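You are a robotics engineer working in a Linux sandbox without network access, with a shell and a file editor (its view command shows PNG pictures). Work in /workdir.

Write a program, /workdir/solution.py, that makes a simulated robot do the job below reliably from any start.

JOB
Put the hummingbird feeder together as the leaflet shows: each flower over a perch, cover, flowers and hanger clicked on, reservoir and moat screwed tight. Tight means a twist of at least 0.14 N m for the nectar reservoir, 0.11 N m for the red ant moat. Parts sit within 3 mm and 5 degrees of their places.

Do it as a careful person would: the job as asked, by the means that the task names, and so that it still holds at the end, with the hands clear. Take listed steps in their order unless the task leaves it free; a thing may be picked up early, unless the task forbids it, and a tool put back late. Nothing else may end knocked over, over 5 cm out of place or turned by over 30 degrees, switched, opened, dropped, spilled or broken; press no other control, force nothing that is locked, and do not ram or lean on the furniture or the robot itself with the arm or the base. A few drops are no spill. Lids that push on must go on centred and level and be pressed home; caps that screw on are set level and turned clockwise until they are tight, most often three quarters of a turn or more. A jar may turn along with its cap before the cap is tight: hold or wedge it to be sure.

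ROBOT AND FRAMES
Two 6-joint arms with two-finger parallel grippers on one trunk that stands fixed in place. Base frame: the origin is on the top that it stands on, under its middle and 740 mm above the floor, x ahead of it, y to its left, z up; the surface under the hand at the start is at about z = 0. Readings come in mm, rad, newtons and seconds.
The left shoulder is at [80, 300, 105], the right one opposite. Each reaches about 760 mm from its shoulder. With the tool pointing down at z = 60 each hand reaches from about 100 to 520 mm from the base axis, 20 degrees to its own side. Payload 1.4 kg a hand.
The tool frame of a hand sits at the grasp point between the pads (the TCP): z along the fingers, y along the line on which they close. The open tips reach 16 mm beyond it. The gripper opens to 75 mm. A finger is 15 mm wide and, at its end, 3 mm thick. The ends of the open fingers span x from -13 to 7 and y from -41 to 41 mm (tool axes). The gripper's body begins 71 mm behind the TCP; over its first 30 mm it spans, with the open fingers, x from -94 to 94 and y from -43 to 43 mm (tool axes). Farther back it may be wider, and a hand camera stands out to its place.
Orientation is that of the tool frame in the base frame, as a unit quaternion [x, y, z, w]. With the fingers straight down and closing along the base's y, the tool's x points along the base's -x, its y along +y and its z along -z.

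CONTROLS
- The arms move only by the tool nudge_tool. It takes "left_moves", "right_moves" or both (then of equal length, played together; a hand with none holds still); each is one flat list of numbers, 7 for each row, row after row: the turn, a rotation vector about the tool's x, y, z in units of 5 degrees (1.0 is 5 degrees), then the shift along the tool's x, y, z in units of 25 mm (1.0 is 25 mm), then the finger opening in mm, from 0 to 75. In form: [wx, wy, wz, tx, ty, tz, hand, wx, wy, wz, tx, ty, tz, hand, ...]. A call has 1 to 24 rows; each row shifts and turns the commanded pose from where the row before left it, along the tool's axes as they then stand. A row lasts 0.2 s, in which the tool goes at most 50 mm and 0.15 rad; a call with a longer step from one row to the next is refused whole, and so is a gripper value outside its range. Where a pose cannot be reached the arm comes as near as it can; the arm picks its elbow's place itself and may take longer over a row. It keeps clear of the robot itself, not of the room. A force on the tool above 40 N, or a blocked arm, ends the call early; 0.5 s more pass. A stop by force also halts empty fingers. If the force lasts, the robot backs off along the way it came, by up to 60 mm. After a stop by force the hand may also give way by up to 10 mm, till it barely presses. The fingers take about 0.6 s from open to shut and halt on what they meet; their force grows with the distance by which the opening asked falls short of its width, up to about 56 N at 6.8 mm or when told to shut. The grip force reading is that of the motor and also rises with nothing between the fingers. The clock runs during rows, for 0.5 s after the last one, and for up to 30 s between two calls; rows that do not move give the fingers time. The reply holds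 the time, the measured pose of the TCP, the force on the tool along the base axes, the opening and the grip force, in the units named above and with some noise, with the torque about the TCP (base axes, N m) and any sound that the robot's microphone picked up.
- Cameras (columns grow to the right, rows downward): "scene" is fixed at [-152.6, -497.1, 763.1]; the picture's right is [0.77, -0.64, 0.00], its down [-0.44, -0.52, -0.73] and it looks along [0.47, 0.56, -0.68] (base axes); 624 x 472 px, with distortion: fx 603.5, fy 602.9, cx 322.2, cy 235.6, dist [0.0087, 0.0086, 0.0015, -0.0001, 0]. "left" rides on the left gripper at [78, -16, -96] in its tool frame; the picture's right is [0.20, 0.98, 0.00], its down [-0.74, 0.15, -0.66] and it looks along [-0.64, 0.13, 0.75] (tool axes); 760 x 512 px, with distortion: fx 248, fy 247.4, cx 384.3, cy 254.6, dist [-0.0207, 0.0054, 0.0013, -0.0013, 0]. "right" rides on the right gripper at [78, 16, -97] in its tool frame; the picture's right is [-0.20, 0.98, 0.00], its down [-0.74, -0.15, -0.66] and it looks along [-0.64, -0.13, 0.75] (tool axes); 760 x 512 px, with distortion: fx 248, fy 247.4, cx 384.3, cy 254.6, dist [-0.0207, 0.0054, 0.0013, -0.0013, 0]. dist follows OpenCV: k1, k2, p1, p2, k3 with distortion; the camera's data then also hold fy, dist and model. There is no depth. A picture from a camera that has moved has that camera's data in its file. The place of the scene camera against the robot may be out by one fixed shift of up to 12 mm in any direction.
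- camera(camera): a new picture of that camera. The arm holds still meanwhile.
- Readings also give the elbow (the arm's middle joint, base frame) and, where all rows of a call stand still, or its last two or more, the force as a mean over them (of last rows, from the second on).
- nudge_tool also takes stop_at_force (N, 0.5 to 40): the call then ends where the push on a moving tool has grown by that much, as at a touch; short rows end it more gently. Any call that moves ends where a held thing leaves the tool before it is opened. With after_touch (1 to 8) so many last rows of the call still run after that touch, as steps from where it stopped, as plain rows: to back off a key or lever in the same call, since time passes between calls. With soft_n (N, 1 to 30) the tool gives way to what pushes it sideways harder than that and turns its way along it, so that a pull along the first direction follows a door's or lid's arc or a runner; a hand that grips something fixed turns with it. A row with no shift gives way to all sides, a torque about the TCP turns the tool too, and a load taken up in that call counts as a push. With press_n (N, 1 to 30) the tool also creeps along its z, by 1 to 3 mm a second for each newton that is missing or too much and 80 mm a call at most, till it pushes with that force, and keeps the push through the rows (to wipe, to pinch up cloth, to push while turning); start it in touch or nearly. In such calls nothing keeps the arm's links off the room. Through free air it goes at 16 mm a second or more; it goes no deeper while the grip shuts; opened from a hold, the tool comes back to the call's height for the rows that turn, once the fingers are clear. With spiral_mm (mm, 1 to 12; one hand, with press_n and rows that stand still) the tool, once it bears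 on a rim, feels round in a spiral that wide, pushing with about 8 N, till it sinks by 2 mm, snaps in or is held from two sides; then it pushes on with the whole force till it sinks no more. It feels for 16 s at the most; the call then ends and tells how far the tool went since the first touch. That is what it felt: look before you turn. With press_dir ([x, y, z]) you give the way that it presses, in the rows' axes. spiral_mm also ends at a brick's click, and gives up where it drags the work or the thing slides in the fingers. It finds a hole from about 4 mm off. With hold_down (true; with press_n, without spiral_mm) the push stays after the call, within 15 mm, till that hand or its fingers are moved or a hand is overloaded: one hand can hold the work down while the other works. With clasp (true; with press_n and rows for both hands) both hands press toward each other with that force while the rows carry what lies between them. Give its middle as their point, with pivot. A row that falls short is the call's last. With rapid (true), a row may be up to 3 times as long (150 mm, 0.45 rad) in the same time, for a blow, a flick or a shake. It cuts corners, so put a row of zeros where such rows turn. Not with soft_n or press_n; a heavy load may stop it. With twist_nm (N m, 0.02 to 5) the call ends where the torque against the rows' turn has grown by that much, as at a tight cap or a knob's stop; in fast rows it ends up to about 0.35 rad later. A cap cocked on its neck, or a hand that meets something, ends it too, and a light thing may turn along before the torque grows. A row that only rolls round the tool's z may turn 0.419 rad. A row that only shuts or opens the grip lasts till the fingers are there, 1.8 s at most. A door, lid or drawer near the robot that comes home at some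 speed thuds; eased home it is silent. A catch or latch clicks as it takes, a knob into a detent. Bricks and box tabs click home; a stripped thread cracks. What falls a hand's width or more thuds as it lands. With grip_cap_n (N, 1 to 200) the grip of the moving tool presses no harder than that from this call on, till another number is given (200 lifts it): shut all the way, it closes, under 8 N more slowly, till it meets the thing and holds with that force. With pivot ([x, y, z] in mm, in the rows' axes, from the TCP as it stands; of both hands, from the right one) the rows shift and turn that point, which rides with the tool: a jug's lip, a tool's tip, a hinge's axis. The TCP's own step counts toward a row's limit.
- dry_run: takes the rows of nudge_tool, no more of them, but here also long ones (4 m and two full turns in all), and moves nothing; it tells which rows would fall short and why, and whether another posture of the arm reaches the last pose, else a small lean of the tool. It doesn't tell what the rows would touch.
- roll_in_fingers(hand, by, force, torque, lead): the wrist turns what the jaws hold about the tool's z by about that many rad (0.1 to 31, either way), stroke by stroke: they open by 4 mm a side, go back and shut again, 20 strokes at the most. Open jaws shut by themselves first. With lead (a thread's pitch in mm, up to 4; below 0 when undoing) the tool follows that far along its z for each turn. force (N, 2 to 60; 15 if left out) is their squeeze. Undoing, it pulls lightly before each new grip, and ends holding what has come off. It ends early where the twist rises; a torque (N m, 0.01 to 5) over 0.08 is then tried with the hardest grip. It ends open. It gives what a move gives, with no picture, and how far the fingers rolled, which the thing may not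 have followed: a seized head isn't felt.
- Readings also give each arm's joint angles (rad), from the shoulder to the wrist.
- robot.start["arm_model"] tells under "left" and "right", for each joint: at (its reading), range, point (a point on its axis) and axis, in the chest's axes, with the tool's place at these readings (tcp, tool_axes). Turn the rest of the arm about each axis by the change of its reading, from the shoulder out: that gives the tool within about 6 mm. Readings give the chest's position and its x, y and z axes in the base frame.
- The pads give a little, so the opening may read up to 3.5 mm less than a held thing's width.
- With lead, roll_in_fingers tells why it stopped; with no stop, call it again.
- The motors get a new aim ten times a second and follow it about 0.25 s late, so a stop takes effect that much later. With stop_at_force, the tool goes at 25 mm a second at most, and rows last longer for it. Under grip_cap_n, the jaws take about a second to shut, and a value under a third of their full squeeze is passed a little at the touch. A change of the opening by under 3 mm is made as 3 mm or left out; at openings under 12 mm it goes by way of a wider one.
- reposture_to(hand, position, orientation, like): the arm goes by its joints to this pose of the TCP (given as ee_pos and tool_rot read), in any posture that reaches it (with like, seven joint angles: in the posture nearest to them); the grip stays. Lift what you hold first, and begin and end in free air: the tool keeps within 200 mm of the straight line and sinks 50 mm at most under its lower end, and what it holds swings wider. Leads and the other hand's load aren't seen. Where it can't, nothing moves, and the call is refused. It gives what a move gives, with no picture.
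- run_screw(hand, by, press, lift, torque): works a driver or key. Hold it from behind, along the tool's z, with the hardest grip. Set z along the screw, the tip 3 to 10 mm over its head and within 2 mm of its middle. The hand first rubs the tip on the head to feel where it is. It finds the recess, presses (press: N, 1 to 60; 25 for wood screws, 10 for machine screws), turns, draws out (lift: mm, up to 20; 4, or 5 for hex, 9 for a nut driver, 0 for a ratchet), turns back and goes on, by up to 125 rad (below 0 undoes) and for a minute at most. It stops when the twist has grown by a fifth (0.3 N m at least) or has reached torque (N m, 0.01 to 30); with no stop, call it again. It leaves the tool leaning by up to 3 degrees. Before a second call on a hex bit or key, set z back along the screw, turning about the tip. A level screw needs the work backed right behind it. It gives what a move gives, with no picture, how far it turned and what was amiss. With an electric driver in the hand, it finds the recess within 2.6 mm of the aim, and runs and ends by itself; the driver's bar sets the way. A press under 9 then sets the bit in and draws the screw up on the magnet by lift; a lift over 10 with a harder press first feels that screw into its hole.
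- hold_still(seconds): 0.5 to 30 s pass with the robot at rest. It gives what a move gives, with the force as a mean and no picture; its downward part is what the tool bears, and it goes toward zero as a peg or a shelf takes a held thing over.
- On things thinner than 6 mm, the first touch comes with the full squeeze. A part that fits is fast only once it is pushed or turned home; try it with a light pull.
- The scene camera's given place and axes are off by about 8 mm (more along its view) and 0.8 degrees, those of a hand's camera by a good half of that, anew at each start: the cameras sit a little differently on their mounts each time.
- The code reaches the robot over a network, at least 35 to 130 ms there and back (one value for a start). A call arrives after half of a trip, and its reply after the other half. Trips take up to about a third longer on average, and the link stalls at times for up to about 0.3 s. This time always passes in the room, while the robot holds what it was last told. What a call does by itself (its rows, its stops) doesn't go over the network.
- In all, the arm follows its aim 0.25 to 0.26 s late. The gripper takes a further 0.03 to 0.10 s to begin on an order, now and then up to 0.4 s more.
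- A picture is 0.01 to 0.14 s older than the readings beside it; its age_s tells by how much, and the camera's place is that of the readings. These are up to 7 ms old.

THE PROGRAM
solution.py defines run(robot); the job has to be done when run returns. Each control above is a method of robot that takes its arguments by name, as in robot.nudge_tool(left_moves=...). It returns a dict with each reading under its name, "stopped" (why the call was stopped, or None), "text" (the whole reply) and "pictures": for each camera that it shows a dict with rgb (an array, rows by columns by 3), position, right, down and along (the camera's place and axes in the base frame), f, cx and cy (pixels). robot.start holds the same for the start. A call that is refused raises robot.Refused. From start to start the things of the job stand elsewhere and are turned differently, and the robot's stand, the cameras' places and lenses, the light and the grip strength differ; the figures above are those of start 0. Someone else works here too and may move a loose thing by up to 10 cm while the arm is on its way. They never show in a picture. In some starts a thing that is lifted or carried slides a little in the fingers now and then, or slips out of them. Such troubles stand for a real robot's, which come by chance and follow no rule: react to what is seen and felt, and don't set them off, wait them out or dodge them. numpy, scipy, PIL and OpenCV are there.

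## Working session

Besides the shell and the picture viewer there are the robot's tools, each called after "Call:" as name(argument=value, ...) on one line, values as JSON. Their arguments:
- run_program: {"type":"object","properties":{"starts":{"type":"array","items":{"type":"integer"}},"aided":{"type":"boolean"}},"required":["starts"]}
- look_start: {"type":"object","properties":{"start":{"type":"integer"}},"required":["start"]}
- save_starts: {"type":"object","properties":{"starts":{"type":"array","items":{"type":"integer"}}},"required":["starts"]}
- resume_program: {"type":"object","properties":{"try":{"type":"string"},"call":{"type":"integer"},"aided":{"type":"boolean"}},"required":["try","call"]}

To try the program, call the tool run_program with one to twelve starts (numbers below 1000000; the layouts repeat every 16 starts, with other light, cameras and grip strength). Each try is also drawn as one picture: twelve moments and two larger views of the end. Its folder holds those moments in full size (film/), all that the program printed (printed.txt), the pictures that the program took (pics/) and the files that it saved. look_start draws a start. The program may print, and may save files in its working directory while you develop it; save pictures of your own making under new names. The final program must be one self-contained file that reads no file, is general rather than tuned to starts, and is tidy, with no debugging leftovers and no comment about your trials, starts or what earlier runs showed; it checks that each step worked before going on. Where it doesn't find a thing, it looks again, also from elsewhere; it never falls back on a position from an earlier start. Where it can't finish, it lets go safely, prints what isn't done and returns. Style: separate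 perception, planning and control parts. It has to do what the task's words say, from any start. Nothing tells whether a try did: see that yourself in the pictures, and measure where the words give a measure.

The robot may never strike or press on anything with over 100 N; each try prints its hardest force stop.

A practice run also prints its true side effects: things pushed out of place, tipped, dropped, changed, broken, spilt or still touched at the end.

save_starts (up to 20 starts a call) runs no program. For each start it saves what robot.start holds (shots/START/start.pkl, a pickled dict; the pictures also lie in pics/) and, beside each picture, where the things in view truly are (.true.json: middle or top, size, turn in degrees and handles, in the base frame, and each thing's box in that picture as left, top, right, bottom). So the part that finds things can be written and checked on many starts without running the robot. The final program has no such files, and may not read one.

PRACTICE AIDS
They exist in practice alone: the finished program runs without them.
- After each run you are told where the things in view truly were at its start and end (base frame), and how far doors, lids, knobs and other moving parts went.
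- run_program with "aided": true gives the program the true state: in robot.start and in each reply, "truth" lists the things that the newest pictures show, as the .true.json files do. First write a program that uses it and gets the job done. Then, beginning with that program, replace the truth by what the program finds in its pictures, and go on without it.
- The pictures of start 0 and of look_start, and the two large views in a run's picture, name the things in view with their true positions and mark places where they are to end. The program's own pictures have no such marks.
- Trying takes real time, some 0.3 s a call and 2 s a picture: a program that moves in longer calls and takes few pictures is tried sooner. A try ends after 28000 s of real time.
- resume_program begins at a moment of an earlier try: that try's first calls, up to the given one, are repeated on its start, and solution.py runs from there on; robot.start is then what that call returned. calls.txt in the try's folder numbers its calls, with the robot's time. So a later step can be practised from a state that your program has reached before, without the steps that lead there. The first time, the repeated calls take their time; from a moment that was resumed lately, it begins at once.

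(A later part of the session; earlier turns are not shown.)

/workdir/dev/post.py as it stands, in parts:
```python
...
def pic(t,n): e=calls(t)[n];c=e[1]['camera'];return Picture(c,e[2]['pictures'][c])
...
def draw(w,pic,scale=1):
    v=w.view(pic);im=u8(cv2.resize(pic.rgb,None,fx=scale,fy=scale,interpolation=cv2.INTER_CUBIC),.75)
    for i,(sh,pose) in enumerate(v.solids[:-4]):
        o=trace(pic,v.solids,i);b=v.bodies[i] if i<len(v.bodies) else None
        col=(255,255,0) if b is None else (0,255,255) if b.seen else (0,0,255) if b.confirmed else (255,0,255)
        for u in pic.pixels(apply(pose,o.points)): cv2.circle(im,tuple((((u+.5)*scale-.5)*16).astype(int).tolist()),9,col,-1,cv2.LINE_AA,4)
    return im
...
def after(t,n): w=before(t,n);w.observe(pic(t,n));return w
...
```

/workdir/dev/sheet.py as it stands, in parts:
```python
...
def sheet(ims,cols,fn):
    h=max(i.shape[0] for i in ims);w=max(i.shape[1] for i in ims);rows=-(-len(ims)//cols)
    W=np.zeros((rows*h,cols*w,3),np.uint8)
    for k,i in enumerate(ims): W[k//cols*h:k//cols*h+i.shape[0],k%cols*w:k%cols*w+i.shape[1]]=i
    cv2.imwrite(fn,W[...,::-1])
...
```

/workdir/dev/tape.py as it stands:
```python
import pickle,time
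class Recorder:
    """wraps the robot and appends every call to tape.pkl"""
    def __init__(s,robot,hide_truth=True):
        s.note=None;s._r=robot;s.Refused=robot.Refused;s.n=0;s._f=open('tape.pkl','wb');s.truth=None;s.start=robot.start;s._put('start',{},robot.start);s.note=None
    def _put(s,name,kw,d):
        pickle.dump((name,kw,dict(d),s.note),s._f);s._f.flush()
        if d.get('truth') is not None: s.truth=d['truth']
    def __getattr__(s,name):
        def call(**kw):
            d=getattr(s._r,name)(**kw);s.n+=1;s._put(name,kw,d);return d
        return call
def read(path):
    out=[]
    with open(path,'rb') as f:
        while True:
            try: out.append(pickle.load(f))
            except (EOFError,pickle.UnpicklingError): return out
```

```bash
cd /workdir; cat dev/harness.py; cat dev/post.py; cat dev/lg.sh; cat dev/ed.py; cat dev/solution_harness.py; cat dev/build.py
```

```text
"""dev wrapper: tape, log, checkpoints, resume"""
import sys,os,shutil,pickle,time,glob,traceback,json,collections,io
os.environ['OMP_NUM_THREADS']='1'
sys.path[:0]=['/workdir/build','/workdir/dev']
import core
from core import *
np.set_printoptions(suppress=True,precision=1,linewidth=200)
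NAMES={'feeder basin':BASIN,'white baffle ring':BAFFLE,'green perch':PERCH,'feeder cover':COVER,'yellow flower port':FLOWER,'nectar reservoir':RESERVOIR,'red ant moat':MOAT,'hanger':HANGER,'drying block':BLOCK,'leaflet':LEAFLET}
KINDS={k.name:k for k in NAMES.values()}
class P(pickle.Pickler):
    def persistent_id(s,o):
        if isinstance(o,Kind): return ('kind',o.name)
        if isinstance(o,Step): return ('step',o.kind.name)
        if isinstance(o,Proxy): return ('robot',0)
class U(pickle.Unpickler):
    robot=None
    def persistent_load(s,p): return KINDS[p[1]] if p[0]=='kind' else next(t for t in STEPS if t.kind.name==p[1]) if p[0]=='step' else s.robot
def load_job(path,robot):
    u=U(open(path,'rb'));u.robot=robot;return u.load()
class Proxy:
    def __init__(s,robot,n=0,record=True):
        s.r=robot;s.Refused=robot.Refused;s.n=n;s.truth={};s.start=s.keep(robot.start,True);s.clock=robot.start.get('clock',0);s.pics=0
        s.f=open('tape.pkl','wb') if record else None;s.put('start',{},s.start)
    def keep(s,d,pics):
        d={k:d[k] for k in d.keys() if k!='pictures' or pics}
        if pics: d['pictures']={c:dict(p) for c,p in dict(d['pictures']).items()}
        s.last=d
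        return d
    def put(s,name,kw,d):
        if s.f: pickle.dump((name,kw,d,s.n),s.f);s.f.flush()
    def __getattr__(s,name):
        def call(**kw):
            d=s.keep(getattr(s.r,name)(**kw),name=='camera');s.n+=1;s.clock=d.get('clock',s.clock);s.put(name,kw,d);s.pics+=name=='camera'
            if name=='nudge_tool':
                side='left' if 'left_moves' in kw else 'right';rows=np.reshape(kw[side+'_moves'],(-1,7))
                log(f"  . {side[0]} {len(rows)}r F{np.array(d[side+'_wrist_force'])} Tz{d[side+'_wrist_torque'][2]:.2f} w{d[side+'_grip_width']:.1f} z{d[side+'_ee_pos'][2]:.1f}"+(f" STOP {d['stopped']}" if d['stopped'] else '')+(f" HEARD {d['heard']}" if d.get('heard') else ''))
            return d
        return call
G=dict(log=None,proxy=None,depth=0,hook=None)
def log(text):
    G['log'].write(f"{G['proxy'].n:4d} {G['proxy'].clock:6.0f} "+' '*G['depth']+text+'\n');G['log'].flush()
def short(a):
    if isinstance(a,Body): return f'{a.kind.name}@{a.middle.round()}'
    if isinstance(a,Step): return a.kind.name
    if isinstance(a,Kind): return a.name
    if isinstance(a,Move): return f'[{a.side} tilt{np.arccos(-a.tool[2,2])/DEG:.0f} at{a.tool[:3,3].round()} c{a.cost:.1f} b{[b.kind.name for b in a.blockers]} g{a.goal}]'
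    if isinstance(a,(str,bool,int)): return str(a)
    if isinstance(a,(float,np.floating,np.bool_)): return f'{a:.2f}'
    return ''
def report(w,truth):
    out=[];T=[(NAMES.get(t['name']),t) for t in truth or []]
    def err(b):
        c=[(norm(np.array(t['centre'])-b.middle),i) for i,(k,t) in enumerate(T) if k is b.kind]
        return b.middle-T[min(c)[1]][1]['centre'] if c and min(c)[0]<60 else None
    ref=err(w.feeder) if w.feeder in w.bodies else None
    for b in w.bodies:
        tag=('H' if isinstance(b.parent,ArmModel) else 'F' if b.parent or b is w.feeder else '')
        if not(b.seen or b.absent or tag=='H' or b.unsettled or not b.confirmed): continue
        e=err(b);s=b.kind.name[:3]+tag+('' if b.seen else '!' if b.absent else '-')+('' if b.confirmed else '?')+('~' if b.unsettled else '')
        if e is not None and b.kind is not LEAFLET:
            if tag and ref is not None and b is not w.feeder:
                if tag=='H' or b.unsettled: s+=str(e-ref).replace('  ',' ')
            else: s+=str(e).replace('  ',' ') if tag else f'{norm(e):.0f}'
        out.append(s)
    return ' '.join(out)
def instrument():
    def wrap_(cls,name,result=False):
        f=getattr(cls,name)
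        def g(self,*a,**kw):
            if not result: log(f"{name}({' '.join(filter(None,map(short,a)))})")
            G['depth']+=1;t=time.process_time()
            try: r=f(self,*a,**kw)
            except Setback as e:
                if not getattr(e,'told',0): e.told=1;log(f'SETBACK {e}')
                raise
            finally: G['depth']-=1
            if result: log(f"{name}({' '.join(filter(None,map(short,a)))}) -> {short(r)} {time.process_time()-t:.1f}s")
            return r
        setattr(cls,name,g)
    for cls,names in((Scout,'survey make_out search look_at_part'),(Handler,'let_go approach take set_down stow'),(Job,'put_on press press_again screw')):
        for n in names.split():
            if hasattr(cls,n): wrap_(cls,n)
    for cls,names in((Router,'pick place'),(Arm,'lower close travel'),(Job,'examine')):
        for n in names.split(): wrap_(cls,n,True)
    look=Rig.look;observe=World.observe
    def ob(w,picture):
        px=G['proxy']
        if px and px.f and px.n:
            os.makedirs('ws',exist_ok=True)
            with open(f'ws/{px.n}.pkl','wb') as f: P(f).dump(w)
        observe(w,picture)
    World.observe=ob
    def g(rig,cam):
        t=time.process_time();look(rig,cam);log(f"LOOK {cam} {time.process_time()-t:.1f}s "+report(rig.world,G['proxy'].last.get('truth')))
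        if G['hook']: G['hook'](rig,cam)
    Rig.look=g
    persist=Job.persist
    def p(job,action,*a,**kw):
        def act(*a):
            n=G['proxy'].n
            if G['proxy'].f:
                os.makedirs('ck',exist_ok=True)
                with open(f"ck/{n}_{G['proxy'].clock:.1f}.pkl",'wb') as f: P(f).dump(job)
            log(f"== CK {action.__name__} {' '.join(map(short,a))}");return action(*a)
        return persist(job,act,*a,**kw)
    Job.persist=p
def run(robot):
    t0=time.time();shutil.copy('/workdir/build/core.py','core_used.py');G['log']=open('log.txt','w');instrument()
    clock=robot.start['clock']
    if clock>0:
        c=json.load(open('/workdir/dev/resume.json'));path,=glob.glob(f"/workdir/runs/{c['try']}*/ck/{c['call']}_*.pkl")
        px=G['proxy']=Proxy(robot,c['call']);job=load_job(path,px);job.rig.reply=px.start
    else:
        px=G['proxy']=Proxy(robot);job=Job(px);log('START '+report(job.world,robot.start.get('truth')))
    limit=json.load(open('/workdir/dev/limit.json')) if os.path.exists('/workdir/dev/limit.json') else {}
    class Enough(BaseException): pass
    buf=io.StringIO();out=sys.stdout;count=[0]
    def pr(*a):
        text=' '.join(map(str,a));log('PRINT '+text);buf.write(f'[{px.n}] '+text.replace('Trying again: ','')+' ')
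        count[0]+='Trying' in text
        if count[0]>=limit.get('setbacks',99): raise Enough
    core.print=pr
    adv=Job.advance;rounds=collections.Counter()
    def a(job,step):
        rounds[step]+=1
        if step.kind.name==limit.get('until') or rounds[step]>2*step.kind.count+6+(step.kind is PERCH)*5: raise Enough
        return adv(job,step)
    Job.advance=a
    try: job.run()
    except Enough: buf.write('ENOUGH')
    except Exception: log(traceback.format_exc());buf.write(traceback.format_exc()[-500:])
    print(buf.getvalue()[-900:]);print(f'calls {px.n} pics {px.pics} clock {px.clock:.0f} real {time.time()-t0:.0f} cpu {time.process_time():.0f}')
"""offline: replays a recorded try from a checkpoint with the current code's perception"""
import sys;sys.path[:0]=['/workdir/dev']
import harness as H
from harness import *
import tape
from sheet import sheet
def u8(rgb,g=1): return (255*(np.clip(rgb,0,255)/255)**g).astype(np.uint8)
def rundir(t): return glob.glob(f'/workdir/runs/{t}*')[0] if '_' not in t or not os.path.isdir(f'/workdir/runs/{t}') else f'/workdir/runs/{t}'
@lru_cache(maxsize=2)
def calls(t): return {e[3]:e for e in tape.read(rundir(t)+'/tape.pkl')}
class Stop(BaseException): pass
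class Player:
    class Refused(Exception): pass
    def __init__(s,t,n,end): s.c=calls(t);s.n=n;s.end=end;s.start=s.c[min(s.c)][2] if n==min(s.c) else dict(s.c[n][2],pictures={})
    def shut(s,kw): return [(k,kw[k][-1]==0) for k in kw if k.endswith('moves')]
    def __getattr__(s,name):
        def call(**kw):
            if s.n>=s.end or s.n+1 not in s.c: raise Stop
            if name=='camera':
                while s.c[s.n+1][0]!='camera':
                    s.n+=1;s.last=s.c[s.n][2]
                    for side,m in s.job.world.arms.items(): m.move_to(read_joints(side,s.last));m.width=s.last[side+'_grip_width']
                    if s.n>=s.end or s.n+1 not in s.c: raise Stop
                if s.c[s.n+1][1]!=kw: print('DIVERGED at',s.n);raise Stop
            elif s.c[s.n+1][0]!=name or (s.shut(kw)!=s.shut(s.c[s.n+1][1]) and 0):
                G['proxy'].n=s.n-1;return dict(s.last,heard=None)
            if name!='camera':
                k=s.n+1
                while k in s.c and s.c[k][0]==name and s.shut(kw)!=s.shut(s.c[k][1]): k+=1
                if k not in s.c or s.c[k][0]!=name: G['proxy'].n=s.n-1;return dict(s.last,heard=None)
                s.n=k-1
            s.n+=1;G['proxy'].n=s.n-1;e=s.c[s.n]
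            if name!='camera': s.last=e[2]
            return e[2]
        return call
_ins=[]
def play(t,end,hook=None,verbose=False,first=None):
    """runs the job on the tape from the last checkpoint before `first or end` up to call `end`"""
    cks={int(os.path.basename(f).split('_')[0]):f for f in glob.glob(rundir(t)+'/ck/*.pkl')}
    n=max(k for k in cks if k<=(end-1 if first is None else first))
    G['log']=sys.stdout if verbose else open(os.devnull,'w');G['hook']=hook
    if not _ins: instrument();_ins.append(1)
    pl=Player(t,n,end);px=G['proxy']=Proxy(pl,n,record=False);pl.last=calls(t)[max(k for k in calls(t) if k<=n and calls(t)[k][0]!='camera')][2]
    job=pl.job=load_job(cks[n],px) if n else Job(px);job.rig.reply=pl.last
    core.print=lambda *a:log('PRINT '+' '.join(map(str,a)))
    try: job.run()
    except Stop: pass
    return job
def pic(t,n): e=calls(t)[n];c=e[1]['camera'];return Picture(c,e[2]['pictures'][c])
def truth(t,n): return calls(t)[n][2].get('truth')
def draw(w,pic,scale=1):
    v=w.view(pic);im=u8(cv2.resize(pic.rgb,None,fx=scale,fy=scale,interpolation=cv2.INTER_CUBIC),.75)
    for i,(sh,pose) in enumerate(v.solids[:-4]):
        o=trace(pic,v.solids,i);b=v.bodies[i] if i<len(v.bodies) else None
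        col=(255,255,0) if b is None else (0,255,255) if b.seen else (0,0,255) if b.confirmed else (255,0,255)
        for u in pic.pixels(apply(pose,o.points)): cv2.circle(im,tuple((((u+.5)*scale-.5)*16).astype(int).tolist()),9,col,-1,cv2.LINE_AA,4)
    return im
def closeup(w,pic,b,n=480,reach=2,marks=True,pad=.6):
    v=w.view(pic);solids,kinds,i=v.solids,v.kinds,v.bodies.index(b)
    sh,P=solids[i];u=pic.pixels(apply(P,sh.vertices)).clip(0,pic.size);c=(u.min(0)+u.max(0))/2;h=(u.max(0)-u.min(0)).max()*pad+3;k=n/2/h
    im=u8(cv2.warpAffine(pic.rgb,np.array([[k,0,n/2-k*c[0]],[0,k,n/2-k*c[1]]]),(n,n),flags=cv2.INTER_CUBIC))
    o,con=visible_outline(v,solids,i,kinds)
    if len(o)>2 and marks:
        X_=apply(P,o.points);off,st=find_edges(pic,pic.pixels(X_),o.normals,con,reach);on=edge_equations(pic,P,o,con,reach)[2]
        for u,nn,f,s_,ok,out in zip(pic.pixels(X_),o.normals,off,st,on,con.any(1)):
            a=tuple((((u-c)*k+n/2)*16).astype(int).tolist());e=tuple((((u+nn*f-c)*k+n/2)*16).astype(int).tolist())
            col=((0,255,0) if out else (0,200,255)) if ok else (255,0,0) if s_>2 else (0,0,255)
            cv2.circle(im,a,16,col,-1,cv2.LINE_AA,4);cv2.line(im,a,e,col,1,cv2.LINE_AA,4)
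    return np.ascontiguousarray(im[::-1,::-1]) if pic.camera!='scene' else im
def before(t,n): return load_job(f'{rundir(t)}/ws/{n}.pkl',None)
def after(t,n): w=before(t,n);w.observe(pic(t,n));return w
def focus(w,kind,cam): return max(w.of_kind(kind),key=lambda b:(isinstance(b.parent,ArmModel),b.unsettled,b.seen,-norm(b.middle-w.cameras[cam].world[:3,3])))
def shots(t,ns,kind,n=400,raw=False,pad=.6,state=after):
    ims=[]
    for k in ns:
        w=state(t,k);p=pic(t,k);b=focus(w,kind,p.camera)
        for m in ([False,True] if raw else [True]):
            im=closeup(w,p,b,n,marks=m,pad=pad);cv2.putText(im,str(k),(4,16),0,.5,(255,255,0));ims.append(im)
    return ims
#!/bin/bash
# lg.sh try from to : log without rows, loose things and travel lines
awk -v a=${2:-0} -v b=${3:-99999} '$1>=a && $1<=b' $( [ -d /workdir/runs/$1 ] && echo /workdir/runs/$1 || echo /workdir/runs/$1* )/log.txt | grep -v '^ *[0-9]* *[0-9]* *\. ' | grep -v 'travel() -> True\|approach(\|close() -> True\|let_go\|take(\|look_at_part\|place() ->' | sed -E 's/ (lea|dry|flo|per|res|moa|han|cov|baf|bas)[0-9]*( |$)/ /g; s/ (lea|dry|flo|per|res|moa|han|cov|baf|bas)[0-9]*( |$)/ /g; s/ (lea|dry|flo|per|res|moa|han|cov|baf|bas)[0-9]*( |$)/ /g; s/ [a-z]{3}F( |$)/ /g; s/ [a-z]{3}F( |$)/ /g; s/ [a-z]{3}F( |$)/ /g; s/ basF\[[^]]*\]//; s/ +/ /g; s/ [0-9.]+s( |$)/ /; s/^ ?([0-9]+) [0-9]+/\1/; s/\. / /g; s/\.\]/]/g; s/\[ /[/g' | cut -c1-170
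def sub(f,a,b,n=1):
    f='/workdir/'+f if '/' in f else __import__('glob').glob(f'/workdir/src/{f}*')[0]
    s=open(f).read();assert s.count(a)>=1,(f,a);assert n!=1 or s.count(a)==1,('ambiguous',f,a);open(f,'w').write(s.replace(a,b))
def block(f,a,b,new):
    """replaces from the text a up to (not including) the text b"""
    f='/workdir/'+f if '/' in f else __import__('glob').glob(f'/workdir/src/{f}*')[0]
    s=open(f).read();i=s.index(a);j=s.index(b,i+1) if b else len(s);open(f,'w').write(s[:i]+new+s[j:])
import sys;sys.path.insert(0,'/workdir/dev')
from harness import run
import glob,sys
parts=[open(f).read().rstrip('\n') for f in sorted(glob.glob('/workdir/src/[0-9]*.py'))]
src='\n\n\n'.join(parts)+'\n'
open('/workdir/build/core.py','w').write(src)
if len(sys.argv)>1 and sys.argv[1]=='final': open('/workdir/solution.py','w').write(src)
print(src.count('\n'),'lines')
```

```bash
cd /workdir; cat src/55_world.py; cat src/20_shapes.py
```

```text
# ======================================================================================
# Perception: the world as the cameras show it
# ======================================================================================

ON_TABLE = np.array([0.004, 0.004, 0, 0, 0, 0.15])
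GLIDE = np.array([0, 0, 0.1, 4, 4, 0])
SLIDE = np.array([0.03, 0.08, 0.03, 3, 0.5, 3])


class Body(Placement):
    """A thing on the table, in a hand, or fitted on the basin."""

    def __init__(self, belief, kind):
        super().__init__(belief, np.eye(4), np.zeros((6, 6)))
        self.kind = kind
        self.confirmed = False       # a hand camera has matched its outline
        self.turn_known = kind is not COVER
        self.seen = False            # its outline matched in the newest picture
        self.absent = False          # its colour was not where it should have shown in the newest picture
        self.unsettled = False       # let go on the feeder and not yet measured there
        self.fast = False            # clicked on, pushed home or screwed tight
        self.grip = None             # with which it was last taken

    @property
    def middle(self):
        return apply(self.world, self.kind.shape.middle)

    @property
    def root(self):
        return self.parent.root if isinstance(self.parent, Body) and not self.unsettled else self

    def pivot(self, pose=None):
        """The frame about which it would slide: the tool's in a hand, else upright at its middle."""
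        if isinstance(self.parent, ArmModel):
            return self.parent.world
        return shift(apply(self.world if pose is None else pose, self.kind.shape.middle))

    def anchor(self, parent, pose, deviations):
        """Puts it afresh at a pose in the world, riding on a parent from now on."""
        self.parent, self.pose = parent, inverse(parent.world) @ pose if parent else pose
        self.belief.loosen(self.span, spread_about(pose, self.pivot(), deviations), keep=0)

    def play(self):
        """Covariance of what may have happened to it unnoticed."""
        if self.unsettled:
            return spread_about(self.world, self.pivot(), [0.05, 0.05, 0.05, 1.5, 1.5, 2])
        return spread_about(self.world, self.pivot(), SLIDE if self.parent else GLIDE)


class Floor:
    """The stretch of table that is known to have no wall on it, and where it is still worth searching."""

    def __init__(self, spheres):
        self.corners = np.zeros((0, 2))
        self.extend(spheres[:, :2], spheres[:, 3])
        places = lattice(np.arange(-60, 800, 40), np.arange(-960, 961, 40), [10])
        self.places = places[within_reach(places, 740)]
        self.interest = np.where(within_reach(self.places, 560), 1, 0.4)

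    def extend(self, centres, radii):
        points = centres[:, None, :2] + np.multiply.outer(np.broadcast_to(radii, len(centres)), circle(8))
        hull = ConvexHull(np.r_[self.corners, points.reshape(-1, 2)])
        self.corners, self.sides = hull.points[hull.vertices], hull.equations

    def beyond(self, points):
        return (points[..., :2] @ self.sides[:, :2].T + self.sides[:, 2]).max(-1)

    def searched(self, view):
        shown = view.unhidden(self.places[None], view.free_depths([]))[0]
        self.interest *= 1 - 0.85 * shown * ramp(-norm(self.places - view.eye), -560, -360)

    def suspect(self, place):
        self.interest += 5 * np.exp(-0.5 * (norm(self.places[:, :2] - place[:2]) / 80) ** 2)


class World:
    """Keeps track of the arms and of all things, picture by picture."""

    def __init__(self, start):
        self.belief, self.bodies, self.random = Belief(), [], np.random.default_rng(0)
        self.arms = {side: ArmModel(self.belief, side, start) for side in SIDES}
        self.floor = Floor(np.vstack([POLE_SPHERES[:2]] + [arm.spheres(fingers=True) for arm in self.arms.values()]))
        self.sizes = {kind: Size(self.belief, kind) for kind in (LEAFLET, *SMALL_THINGS)}
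        self.feeder = None  # the basin, once it stands at the work spot
        self.decoys = []    # things that were sighted but didn't bear a close look
        self.hands = {side: Placement(self.belief, np.eye(4), np.zeros((6, 6)), arm) for side, arm in self.arms.items()}
        pictures = {name: Picture(name, start["pictures"][name]) for name in ("scene", *SIDES)}
        self.cameras = {"scene": Placement(self.belief, pictures["scene"].stated_pose,
                                           variances([0.9 * DEG] * 3, [10, 10, 14]))}
        self.stated_mounts, self.stated_shifts, self.finger_fits = {}, {}, dict.fromkeys(SIDES, 0)
        for side, arm in self.arms.items():
            tool, stated = nominal_base(side) @ forward(arm.motors), pictures[side].stated_pose
            mount = inverse(tool) @ stated
            mount[:3, 3] = CAMERA_PLACE * [1, SIDES[side], 1]
            self.stated_mounts[side], self.stated_shifts[side] = mount, (tool @ mount - stated)[:3, 3]
            self.cameras[side] = Placement(self.belief, mount, variances([0.5 * DEG] * 3, [3, 3.5, 6]), arm)
        for name, picture in pictures.items():
            self.observe(picture)

    def of_kind(self, kind):
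        return [body for body in self.bodies if body.kind is kind]

    def missing(self):
        return [kind for kind in (LEAFLET, *SMALL_THINGS)
                if sum(body.confirmed for body in self.of_kind(kind)) < kind.count]

    def carried_by(self, parent):
        """The things that ride on an arm or on a thing, directly or not."""
        riders = [body for body in self.bodies if body.parent is parent]
        return riders + [rider for body in riders for rider in self.carried_by(body)]

    def forget(self, body):
        self.bodies.remove(body)
        if body.confirmed:
            self.floor.suspect(body.middle)

    def dismiss(self, body):
        self.forget(body)
        self.decoys.append(body)

    def uncertainty(self, body, other):
        """Deviation of a body's middle relative to another placement, in its worst direction."""
        rows = (adjoint(shift(-body.kind.shape.middle)) @ body.seen_from(other)[1])[3:]
        return np.sqrt(np.linalg.eigvalsh(rows @ self.belief.cov @ rows.T)[-1])

    def view(self, picture, evidence=None):
        """The view of a picture. Its solids are the bodies, then fingers, palms and base plates."""
        solids = [(body.kind.shape, body.world) for body in self.bodies]
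        solids += [(hand_shapes(side, round(max(arm.width, 1), 1))[piece], arm.world)
                   for piece in (0, 1) for side, arm in self.arms.items()]
        solids += [(PLATE, arm.base.world) for arm in self.arms.values()]
        spheres = [POLE_SPHERES] + [arm.spheres() for side, arm in self.arms.items() if side != picture.camera]
        if picture.camera in SIDES:
            spheres.append(self.arms[picture.camera].spheres()[:UPPER_SPHERES])
        view = View(picture, self.cameras[picture.camera].world, solids, np.vstack(spheres) + [0, 0, 0, 3], evidence)
        view.bodies, view.kinds = list(self.bodies), [body.kind for body in self.bodies] + [None] * 6
        return view

    def observe(self, picture):
        """Takes in a picture: corrects the arm and the things, and looks for what isn't where it was."""
        side = picture.camera
        if side in SIDES:
            stated = shift(self.stated_shifts[side]) @ picture.stated_pose @ inverse(self.stated_mounts[side])
            motors = backward(inverse(nominal_base(side)) @ stated)
            if abs(motors - self.arms[side].motors).max() < 0.05:
                self.arms[side].move_to(motors)
        view = self.view(picture)
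        if side in SIDES and self.finger_fits[side] < 4 and self.arms[side].width > 60:
            self.fit_fingers(view)
            view = self.view(picture, view.evidence)
        camera = self.cameras[side].jacobian()[:3]
        if side not in SIDES or np.trace(camera @ self.belief.cov @ camera.T) > (1.6 * DEG) ** 2:
            self.register(view)
            view = self.view(picture, view.evidence)
        doubted = self.follow(view)
        if doubted or self.missing():
            self.discover(self.view(picture, view.evidence), doubted)
        if side in SIDES:
            self.floor.searched(view)
        for body in self.bodies:
            if body.seen and body.confirmed and not body.parent:
                self.floor.extend(apply(body.world, body.kind.shape.vertices), 0 if body.kind is LEAFLET else 35)

    # Measurements

    def apparent(self, thing, camera):
        """The pose in a camera's frame at which a thing's model looks as the thing does, and its jacobian."""
        pose, jacobian = thing.seen_from(camera)
        if isinstance(thing, Body):
            size, sight = self.sizes[thing.kind], apply(pose, thing.kind.shape.middle)
            jacobian[3:, size.span.start] = -sight @ pose[:3, :3]
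            pose = shift(-size.excess * sight) @ pose
        return pose, jacobian

    def outline_measure(self, camera, members, fit):
        def measure():
            poses, jacobians = zip(*[self.apparent(member, camera) for member in members])
            twists = np.concatenate([to_twist(inverse(pose) @ fitted) for pose, fitted in zip(poses, fit.poses)])
            return fit.rows @ np.vstack(jacobians), fit.rows @ twists + fit.offsets
        return measure

    def bearing_measure(self, view, body, sighting, looseness=1.0):
        """The direction in which a body's middle was sighted."""
        camera, middle = self.cameras[view.picture.camera], body.kind.shape.middle
        sighted = apply(view.from_world, sighting.middle)
        across = np.linalg.svd(sighted[None])[2][1:]
        noise = looseness * (1.5 + 0.06 * body.kind.shape.radius + norm(sighted) / view.picture.focal[0])

        def measure():
            pose, jacobian = body.seen_from(camera)
            rows = across @ pose[:3, :3] @ (adjoint(shift(-middle)) @ jacobian)[3:]
            return rows / noise, -across @ apply(pose, middle) / noise
        return measure

    def fuse(self, measures):
        if measures:
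            self.belief.fuse(lambda: map(np.concatenate, zip(*[measure() for measure in measures])))

    def fit_fingers(self, view):
        """The fingers' outline tells how the camera sits on the hand."""
        side = view.picture.camera
        camera, hand, index = self.cameras[side], self.hands[side], len(view.bodies) + list(SIDES).index(side)
        jacobian = hand.seen_from(camera)[1]
        solids = list(view.solids)
        for reach in (14, 8) if not self.finger_fits[side] else (4,):
            fit = fit_outlines(view, solids, view.kinds, [index], 9 * jacobian @ self.belief.cov @ jacobian.T, reach)
            solids[index], solids[index + 2] = (solids[index][0], fit.poses[0]), (solids[index + 2][0], fit.poses[0])
        if fit.support[0] > SUPPORTED:
            self.finger_fits[side] += 1
            self.fuse([self.outline_measure(camera, [hand], fit)])

    def register(self, view):
        """Finds the camera's place roughly, by pairing sightings with the things known so far."""
        loose = [body for body in view.bodies if not body.parent and not self.carried_by(body)]
        ignored = [view.bodies.index(body) for body in loose if body.kind is not LEAFLET]
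        sightings = [sighting for sighting in distinct(find_things(view, {body.kind for body in loose} - {LEAFLET},
                                                                   ignored)) if sighting.score > 0.6][:16]
        if self.of_kind(LEAFLET):
            sightings = [found for found in [find_leaflet(view, ignored)] if found.score > 1.5] + sightings
        options = [(number, body) for number, sighting in enumerate(sightings) for body in loose
                   if (body.kind is sighting.kind or {body.kind, sighting.kind} == {BASIN, COVER})
                   and norm(body.middle - sighting.middle) < 60 + 0.25 * norm(sighting.middle - view.eye)]
        if not options:
            return
        measures = [self.bearing_measure(view, body, sightings[number], 1.5) for number, body in options]
        rows, misfit = map(np.concatenate, zip(*[measure() for measure in measures]))
        cov = rows @ self.belief.cov @ rows.T + np.eye(len(rows))

        def cost(chosen):
            picked = (2 * np.array(chosen, int)[:, None] + [0, 1]).ravel()
            return surprise(cov[np.ix_(picked, picked)], misfit[picked]) - sum(
                7 if options[k][1].kind is sightings[options[k][0]].kind else 5 for k in chosen)
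        beam = [()]
        for number in range(len(sightings)):
            beam += [chosen + (k,) for chosen in beam for k, (other, body) in enumerate(options)
                     if other == number and all(options[taken][1] is not body for taken in chosen)]
            beam = sorted(beam, key=cost)[:25]
        self.fuse([measures[k] for k in beam[0]])

    # Following known things

    def size_in(self, view, thing):
        """A thing's radius in pixels."""
        return thing.kind.shape.radius * view.picture.focal[0] / norm(thing.middle - view.eye)

    def fit_group(self, view, root, members, motion=np.eye(4)):
        """Fits a thing and what sits on it, starting from their expected poses moved by a motion."""
        camera = self.cameras[view.picture.camera]
        jacobian = np.vstack([self.apparent(member, camera)[1] for member in members])
        prior = jacobian @ self.belief.cov @ jacobian.T
        turned_by = np.sqrt(np.trace(prior[3:6, 3:6])) * view.picture.focal[0] / norm(root.middle - view.eye)
        prior = 4 * prior + jacobian[:, root.span] @ root.play() @ jacobian[:, root.span].T
        solids = [(shape, view.from_world @ motion @ view.camera @ pose if body and body.root is root else pose)
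                  for (shape, pose), body in zip(view.solids, view.bodies + [None] * 6)]
        reach = np.clip(round(2 * turned_by), 4, np.clip(self.size_in(view, root) // 2, 4, 12))
        return fit_outlines(view, solids, view.kinds, [view.bodies.index(member) for member in members], prior, reach)

    def search_group(self, view, root, members):
        """Looks farther round for a thing in a hand or for the feeder. Returns a motion and a fit."""
        held = isinstance(root.parent, ArmModel)
        free_depths = view.free_depths([index for index, body in enumerate(view.bodies) if body.root is root])
        spreads = [3 * SLIDE, 8 * SLIDE] if held else [np.array([0.1, 0.1, 0.2, 4, 4, 7])] if root.unsettled else [
            3 * GLIDE, 14 * GLIDE]
        for spread in spreads:
            motion = colour_search(view, [(member.kind, member.world) for member in members], root.pivot(), spread,
                                   free_depths, self.random)
            fit = self.fit_group(view, root, members, motion)
            if np.median(fit.support) > SUPPORTED + 0.08:
                return motion, fit
        return None, None

    def follow(self, view):
        """Measures the things that should show. Returns those that don't seem to be in their places."""
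        camera, near = self.cameras[view.picture.camera], view.picture.camera in SIDES
        groups, doubted = {}, []
        for index, body in enumerate(view.bodies):
            body.seen = False
            pixels, share = view.presence(index, body.kind)
            size = self.size_in(view, body)
            body.absent = pixels > max(60, 0.4 * size ** 2) and share < 0.3 and body.kind is not LEAFLET
            if near and size > 9 and pixels > max(80, 0.25 * size ** 2):
                groups.setdefault(body.root, []).append(body)
            elif body.absent and not body.parent:
                doubted.append(body)
        measures = {}
        for root, members in groups.items():
            fit = self.fit_group(view, root, members)
            if np.median(fit.support) < SUPPORTED + 0.08 or any(member.absent for member in members):
                if root.parent or self.carried_by(root):
                    motion, found = self.search_group(view, root, members)
                    if found and found.support.mean() > fit.support.mean() + 0.05:
                        fit = found
                        root.pose = root.pose @ inverse(root.world) @ motion @ root.world
                        self.belief.loosen(root.span, 4 * root.play())
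                elif root.kind is not LEAFLET:
                    doubted.append(root)
                    continue
            for member, support in zip(members, fit.support):
                member.seen = support > SUPPORTED
                member.absent &= not member.seen
            if fit.rows.any():
                measures[root] = self.outline_measure(camera, members, fit)
        if measures:
            self.explain(measures, self.arms[view.picture.camera])
            self.fuse(list(measures.values()))
        for body in view.bodies:
            if body.seen and not body.confirmed:
                doubted.append(body)
            if body.seen and body.kind is COVER:
                self.index_cover(self.view(view.picture, view.evidence), body)
        return doubted

    def explain(self, measures, arm):
        """Loosens the things that must have moved, or the arm if it must have given way."""
        rows, misfit = map(np.concatenate, zip(*[measure() for measure in measures.values()]))
        cov = rows @ self.belief.cov @ rows.T + np.eye(len(rows))
        causes = [(root.span, root.play()) for root in measures] + [(arm.slop_span, variances(6 * arm.SLOP))]
        while causes:
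            widened = [cov + rows[:, span] @ play @ rows[:, span].T for span, play in causes]
            best = np.argmin([surprise(option, misfit) for option in widened])
            if surprise(widened[best], misfit) + 3 > surprise(cov, misfit):
                break
            cov = widened[best]
            self.belief.loosen(*causes.pop(best))

    def index_cover(self, view, cover):
        """The cover's outline is round; its spigots tell how it is turned."""
        turn = cover_turn(view, cover.world)
        if turn is not None and (not cover.turn_known or abs(turn) > 5 * DEG) and not isinstance(cover.parent, Body):
            cover.pose, cover.turn_known = cover.pose @ spin(turn), True
            self.belief.loosen(cover.span, variances([0, 0, 2 * DEG, 0, 0, 0]))

    # Finding things anew

    def check_sighting(self, view, sighting, ignored):
        """Fits a sighted thing to the edges."""
        kept = [index for index in range(len(view.solids)) if index not in ignored]
        solids = [view.solids[index] for index in kept] + [(sighting.kind.shape, view.from_world @ sighting.pose)]
        camera = adjoint(inverse(solids[-1][1])) @ self.cameras[view.picture.camera].jacobian()
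        prior = camera @ self.belief.cov @ camera.T + spread_about(sighting.pose, shift(sighting.middle),
                                                                   GLIDE + 3 * ON_TABLE)
        return fit_outlines(view, solids, [view.kinds[index] for index in kept] + [sighting.kind], [len(kept)], prior,
                            np.clip(self.size_in(view, sighting) // 5, 3, 10))

    def discover(self, view, doubted):
        """Looks for missing and doubted things among the colours that nothing known accounts for."""
        camera, near = self.cameras[view.picture.camera], view.picture.camera in SIDES
        open_cases = [body for body in view.bodies if (body in doubted or not body.confirmed)
                      and body.kind is not LEAFLET and not self.carried_by(body)]
        ignored = [view.bodies.index(body) for body in open_cases]
        if not self.of_kind(LEAFLET):
            sighting = find_leaflet(view, ignored)
            if sighting.score > 1.8:
                self.bodies.append(Body(self.belief, LEAFLET))
                self.bodies[-1].anchor(None, sighting.pose, ON_TABLE + [0, 0, 0.06, 80, 80, 0])
                self.fuse([self.bearing_measure(view, self.bodies[-1], sighting, 0.5)])
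                view = self.view(view.picture, view.evidence)
        for leaflet in self.of_kind(LEAFLET):
            leaflet.confirmed |= leaflet.seen
        settled = [body for body in view.bodies if body not in open_cases]
        kinds = {body.kind for body in doubted} | set(self.missing())
        kinds |= {BASIN, COVER} if kinds & {BASIN, COVER} else set()
        sightings = [sighting for sighting in find_things(view, kinds - {LEAFLET}, ignored) if sighting.score > 0.55
                     and not any(same_place(sighting, body) for body in settled if not body.parent and body.seen)][:32]
        for sighting in sightings:
            if self.size_in(view, sighting) > (9 if near else 16):
                sighting.fit = self.check_sighting(view, sighting, ignored)
                sighting.score = (sighting.score + sighting.fit.support[0] + sighting.fit.detail[0]) / 3
        for sighting in distinct(sorted(sightings, key=lambda sighting: -sighting.score)):
            sure = (near and sighting.fit is not None and sighting.fit.support[0] > 0.72 and sighting.score > 0.7
                    and norm(sighting.middle - view.eye) < (480 if sighting.kind is HANGER else 700))
            decoy = any(body.kind is sighting.kind and norm(body.middle - sighting.middle) < 40 for body in self.decoys)
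            if sighting.score < (0.8 if decoy else 0.66) or decoy and not sure:
                continue
            body = self.identify(sighting, open_cases, doubted, sure)
            if body is None:
                continue
            if body in open_cases:
                open_cases.remove(body)
            if body.seen and norm(body.middle - sighting.middle) < 6 and not body.confirmed:
                body.confirmed = sure
            elif sure:
                body.anchor(None, sighting.pose, ON_TABLE + [0, 0, 0.3, 60, 60, 0])
                body.confirmed, body.seen, body.absent, body.turn_known = True, True, False, body.kind is not COVER
                self.fuse([self.outline_measure(camera, [body], sighting.fit)])
            elif body.absent or norm(body.middle - sighting.middle) > 8 + 2 * self.uncertainty(body, camera):
                body.anchor(None, sighting.pose, ON_TABLE + [0, 0, 0.2, 80, 80, 0])
                body.confirmed, body.absent, body.turn_known = False, False, body.kind is not COVER
                self.fuse([self.bearing_measure(view, body, sighting)])
        for body in open_cases:
            complete = body.kind not in self.missing()
            displaced = any(other.seen and not other.parent and same_place(body, other) for other in self.bodies
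                            if other not in open_cases)
            if body.absent or (not body.confirmed and (complete or displaced)):
                self.forget(body)

    def identify(self, sighting, open_cases, doubted, sure):
        """The known thing that a sighting most likely is, or a new one if one of its kind is missing."""
        def distance(body):
            return norm(body.middle - sighting.middle)
        rivals = sorted((body for body in open_cases if body.kind is sighting.kind), key=distance)
        for body in rivals:
            if distance(body) < (140 if body in doubted and body.confirmed and (sure or body.absent) else 35):
                return body
        if sighting.kind not in self.missing() or len(rivals) > sighting.kind.count + 1 and not sure:
            return None
        self.bodies.append(Body(self.belief, sighting.kind))
        self.bodies[-1].absent = True
        return self.bodies[-1]
# ======================================================================================
# Models: the parts and the other things on the table
# ======================================================================================

QUARTER = np.pi / 2
PEG_RADIUS, SPIGOT_RADIUS = 84.0, 48.8


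@dataclass(frozen=True, eq=False)
class Kind:
    """A kind of thing. Its z axis points up in the finished feeder, from its foot."""
    name: str
    count: int
    shape: Shape
    colours: tuple  # from the foot up, changing at the heights in `bands`
    period: float   # the turn about z that leaves it looking the same; 0 if it is round
    tilts: tuple    # turns about x at which it rests on a table, the usual one first
    bands: tuple = ()

    def colour_at(self, points):
        return np.array(self.colours)[np.searchsorted(self.bands, points[:, Z])]

    @cached_property
    def rests(self):
        """Its poses on the table, with its middle over the origin."""
        poses = [spin(tilt * DEG, X) @ shift(-self.shape.middle) for tilt in self.tilts]
        return [raised(pose, -apply(pose, self.shape.vertices)[:, Z].min()) for pose in poses]

    def period_at(self, rest):
        """The turn about the vertical that leaves it looking the same in that resting pose."""
        return self.period if abs(rest[Z, Z]) > 0.999 else 2 * np.pi


def fourfold(*pieces):
    return [placed(spin(k * QUARTER), piece) for k in range(4) for piece in pieces]


def basin_shape():
    return Shape([lathe([(67.5, 0), (67.6, 25.5), (64, 25.5), (63.8, 4)], 64), lathe([(5, 4), (5, 19.2)], 16)]
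                 + fourfold(box((65, 92.5), (-8.7, 8.7), (0, 3.5)),
                            box((PEG_RADIUS - 3.4, PEG_RADIUS + 3.4), (-3.4, 3.4), (3.5, 20.2))))


def baffle_shape():
    return Shape([lathe([(38.2, 0), (38.2, 1.7), (11, 1.7), (11, 17.3), (5.3, 17.3), (5.3, 1)], 40)])


def cover_shape():
    spigot = lathe([(3.7, 10.6), (3.7, 20.4), (3, 21.6), (1.7, 21.6), (1.7, 21.7)], 12)
    return Shape([lathe([(70.7, 0), (71.4, 10.6), (18.9, 10.6), (18.9, 28.7), (14.2, 28.7), (14.2, 1)], 64)]
                 + fourfold(placed(shift([SPIGOT_RADIUS]), spigot)))


def perch_shape():
    wall = circle(24)
    hole = 3.7 * wall / abs(wall).max(1)[:, None]
    bar = lathe([(1.4, -21.4), (2.45, -20.3), (2.8, -18.8), (2.8, 18.8), (2.45, 20.3), (1.4, 21.4)], 12)
    return Shape([loft([level(7.95 * wall, 0), level(7.95 * wall, 19), level(hole, 19), level(hole, 1)]),
                  placed(raised(spin(QUARTER, Y), 3.6), lathe([(3, 6), (3, 31.7)], 12)),
                  placed(shift([31.7, 0, 3.1]) @ spin(QUARTER, X), bar)], grain=1)


def flower_shape():
    return Shape([lathe([(8.9, 0), (8.9, 14.3), (13.45, 14.3), (13.65, 21.8), (3.8, 21.8), (3.8, 21.9)], 24)], grain=1)


def reservoir_shape():
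    return Shape([lathe([(13.85, 0), (13.85, 17), (18, 17.5), (18.2, 21.5), (28.85, 45.9), (28.85, 121.2),
                         (24.5, 127.7), (18.8, 132.9), (18.8, 134.5), (3.5, 134.7), (3.5, 147.9)], 32)])


def moat_shape():
    return Shape([lathe([(24.5, 0), (24.6, 26.1), (21.4, 26.1), (21.4, 4.4), (9.2, 4.4), (9.2, 28), (3.85, 28),
                         (3.85, 39.1)], 32)])


def hanger_shape():
    arc = np.linspace(-0.72, 3.57, 18)
    hook = np.vstack([[0, 19], [0, 25.7], [0.8, 28.5], np.c_[13.9 * np.cos(arc), 45.9 + 13.9 * np.sin(arc)]])
    return Shape([lathe([(14.6, 0), (14.6, 2.9), (8.55, 2.9), (8.55, 18.2), (6.75, 19.9)], 24), wire(hook, 2.25)],
                 grain=1)


def leaflet_shape():
    return Shape([placed(spin(LEAFLET_LEAN, Y), box((0, 3), (-210, 210), (1.5, LEAFLET_LENGTH))),
                  box((4, 193), (-210, 210), (0, 2))], grain=6)


LEAFLET_LEAN, LEAFLET_LENGTH = 30 * DEG, 306
RED, PINK, YELLOW, GREEN, WHITE, BLACK, TAN, CREAM = range(8)

BASIN = Kind("basin", 1, basin_shape(), (RED,), QUARTER, (0,))
BAFFLE = Kind("baffle", 1, baffle_shape(), (WHITE,), 0, (0,))
COVER = Kind("cover", 1, cover_shape(), (RED,), QUARTER, (0,))
PERCH = Kind("perch", 4, perch_shape(), (GREEN,), 2 * np.pi, (0,))
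FLOWER = Kind("flower", 4, flower_shape(), (YELLOW,), 0, (0,))
RESERVOIR = Kind("reservoir", 1, reservoir_shape(), (RED, PINK, RED), 0, (90,), bands=(18.5, 132.5))
MOAT = Kind("moat", 1, moat_shape(), (RED,), 0, (0,))
HANGER = Kind("hanger", 1, hanger_shape(), (BLACK,), 2 * np.pi, (101, -101))
BLOCK = Kind("drying block", 1, Shape([box((-40, 40), (-40, 40), (0, 6.9)),
                                       lathe([(30, 6.9), (30, 26), (14.8, 26), (14.8, 6.9)], 32)]),
             (TAN,), QUARTER, (0,))
LEAFLET = Kind("leaflet", 1, leaflet_shape(), (CREAM,), 2 * np.pi, (0,))

PARTS = (BASIN, BAFFLE, COVER, PERCH, FLOWER, RESERVOIR, MOAT, HANGER)
SMALL_THINGS = PARTS + (BLOCK,)
```

```bash
cd /workdir; bash dev/lg.sh 050_start3 108 215
```

```text
108 lower() -> -1.43 
108 press(cover cover@[278 -13 34])
117 LOOK left covF~[3.2 -3.9 -0.4] 
117 == CK a cover
117 examine(cover cover@[278 -14 33]) -> True 
117 == CK a cover
117 == CK a perch
117 pick() -> [right tilt20 at[297 -534 21] c1.2 b[] gNone] 
117 pick() -> [left tilt30 at[170 182 20] c1.8 b[] gNone] 
117 pick() -> [left tilt10 at[210 363 21] c2.2 b[] gNone] 
117 pick() -> [right tilt20 at[297 -534 21] c1.2 b[] gNone] 
120 LOOK right 
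127 LOOK right perH[2.5 -4.7 0.1]
127 put_on(perch perch@[308 -528 44] [right tilt21 at[339 -74 23] c0.8 b[] g3])
129 LOOK right perH[3.5 -4.1 -0.7] 
131 LOOK right perH[3.1 -4.1 -0.8] 
133 LOOK right perH[4.3 -4.5 -1 ] 
139 LOOK right perH[3.3 -4.1 -1.6] 
142 LOOK left perH[0.4 -1.6 -0.3] 
144 LOOK right perH[0.6 -1.3 0.1] 
145 LOOK left perH[0.1 -1 0.9] 
147 LOOK right perH[-0.7 0.2 0.6] 
148 LOOK left perH[-0.7 0.2 0.8] 
150 LOOK right perH[-0.5 0.7 0.9] 
151 LOOK left perH[0.1 0.3 0.8] 
157 LOOK right perH[-0.2 -0.1 -0.7] 
159 LOOK right perH[-0.2 -0.2 -0.1] 
160 LOOK left perH[-0.7 0.5 1.7] 
162 LOOK right perH[-1 0.8 0.5] 
163 LOOK left perH[0.6 -0.3 -1 ] 
165 LOOK right perH-[0.6 -0.6 -1.6] 
166 LOOK left perH![0.6 -0.6 -1.7] 
171 lower() -> 14.18 
173 LOOK right perH-[1 -0.5 -0.6] 
175 LOOK right perH-[1.1 -0.1 -0.7] 
176 LOOK left perH-[1.1 -0.1 -1.7] 
181 lower() -> 13.40 
183 LOOK right perH-[1.2 -0.4 -0.6] 
183 stow(perch@[353 -86 39])
183 set_down(perch@[353 -86 39] [right tilt20 at[143 121 19] c0.1 b[] g6])
189 LOOK right perH[0.6 -0.4 -0 ]
192 lower() -> -0.03 
196 LOOK right 
196 SETBACK the perch wouldn't go onto its seat
196 PRINT Trying again: the perch wouldn't go onto its seat.
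196 == CK a perch
196 pick() -> [right tilt10 at[141 122 21] c0.5 b[] gNone] 
196 pick() -> [left tilt30 at[170 181 20] c1.9 b[] gNone] 
196 pick() -> [left tilt10 at[210 362 21] c2.2 b[] gNone] 
196 pick() -> [right tilt0 at[405 -401 21] c2.1 b[] gNone] 
196 pick() -> [right tilt10 at[141 122 21] c0.5 b[] gNone] 
198 LOOK right 
204 LOOK right perH[-0.5 0.3 -0 ]
204 put_on(perch perch@[130 122 41] [right tilt11 at[342 -78 24] c0.7 b[] g3])
209 LOOK right perH[0 -0.1 -0.5] bafF! 
211 LOOK right perH[-0.2 0.3 -0.7] bafF! 
```

```bash
cd /workdir; bash dev/lg.sh 050_start3 85 117; grep -n "LOOK" runs/050_start3*/log.txt | awk '$2>=95 && $2<=145' | cut -c1-260 | head -30; cat > /tmp/a.py <<'E'
from post import *
t='050_start3'
ims=[]
for n in (117,133,142,166):
    w=after(t,n);p=pic(t,n);im=draw(w,p,1)
    ims.append(im)
sheet(ims,2,'/tmp/s.png')
E
cd dev; OMP_NUM_THREADS=1 PYTHONPATH=. python3 /tmp/a.py
```

```text
85 LOOK right bafF~[0.5 0.7 0.7] 
85 == CK a baffle
85 examine(baffle baffle@[278 -14 13]) -> True 
85 == CK a baffle
85 == CK a cover
85 pick() -> [left tilt0 at[404 154 31] c0.0 b[] gNone] 
89 LOOK left 
89 SETBACK the cover lies otherwise than was thought
89 PRINT Trying again: the cover lies otherwise than was thought.
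89 == CK a cover
89 pick() -> [left tilt0 at[404 154 31] c0.0 b[] gNone] 
91 LOOK left 
95 LOOK left covH[-0.4 0.1 -0.2]
95 put_on(cover cover@[405 155 47] [left tilt1 at[278 -15 49] c0.0 b[] g0])
97 LOOK left covH[-1.1 0.8 -0.7] 
99 LOOK right covH[-0.2 1 0 ] 
101 LOOK left covH[-0.7 0.7 -0 ] 
102 LOOK right covH[-0.6 0.7 0 ] 
108 lower() -> -1.43 
108 press(cover cover@[278 -13 34])
117 LOOK left covF~[3.2 -3.9 -0.4] 
117 == CK a cover
117 examine(cover cover@[278 -14 33]) -> True 
117 == CK a cover
117 == CK a perch
117 pick() -> [right tilt20 at[297 -534 21] c1.2 b[] gNone] 
117 pick() -> [left tilt30 at[170 182 20] c1.8 b[] gNone] 
117 pick() -> [left tilt10 at[210 363 21] c2.2 b[] gNone] 
117 pick() -> [right tilt20 at[297 -534 21] c1.2 b[] gNone] 
153:  95    221  LOOK left 0.5s per3 per4 covH[-0.4 0.1 -0.2]
158:  97    224  LOOK left 0.7s lea per3 per3 covH[-1.1 0.8 -0.7] flo4 han5
162:  99    231   LOOK right 0.7s lea per3 covH[-0.2 1.  0. ] flo4 basF[-2.8 0.6 -0.1] han5
164: 101    233  LOOK left 0.7s lea per3 per3 covH[-0.7 0.7 -0. ] flo4 han5
165: 102    233  LOOK right 0.4s lea per3 covH[-0.6 0.7 0. ] flo4 basF[-2.7 0.7 -0.1] han5
183: 117    257   LOOK left 0.5s lea per3 per3 covF~[ 3.2 -3.9 -0.4] flo4 han5
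198: 120    266   LOOK right 0.3s flo4 flo4 flo4 per5
206: 127    276  LOOK right 0.3s flo4 flo4 flo4 perH[ 2.5 -4.7 0.1]
211: 129    281  LOOK right 0.7s lea flo4 flo4 flo4 perH[ 3.5 -4.1 -0.7] flo4 han5
213: 131    284  LOOK right 0.7s lea flo5 flo5 flo4 perH[ 3.1 -4.1 -0.8] flo4 han5
215: 133    285  LOOK right 0.7s flo5 flo5 flo4 perH[ 4.3 -4.5 -1. ] flo4 han5
221: 139    293  LOOK right 0.7s lea flo5 flo5 flo4 perH[ 3.3 -4.1 -1.6] flo4 han5
226: 142    302   LOOK left 0.7s lea flo5 flo4 perH[ 0.4 -1.6 -0.3] res6 dry4 covF flo4 han5 per6
228: 144    304  LOOK right 0.7s flo4 flo5 flo4 perH[ 0.6 -1.3 0.1] flo4 han5
229: 145    304  LOOK left 0.5s lea flo4 flo4 perH[ 0.1 -1.  0.9] res5 dry4 covF flo4 han5 per5Traceback (most recent call last):
  File "/tmp/a.py", line 1, in <module>
    from post import *
  File "/workdir/dev/post.py", line 3, in <module>
    import harness as H
  File "/workdir/dev/harness.py", line 5, in <module>
    import core
  File "/workdir/build/core.py", line 15, in <module>
    import cv2
ModuleNotFoundError: No module named 'cv2'
```

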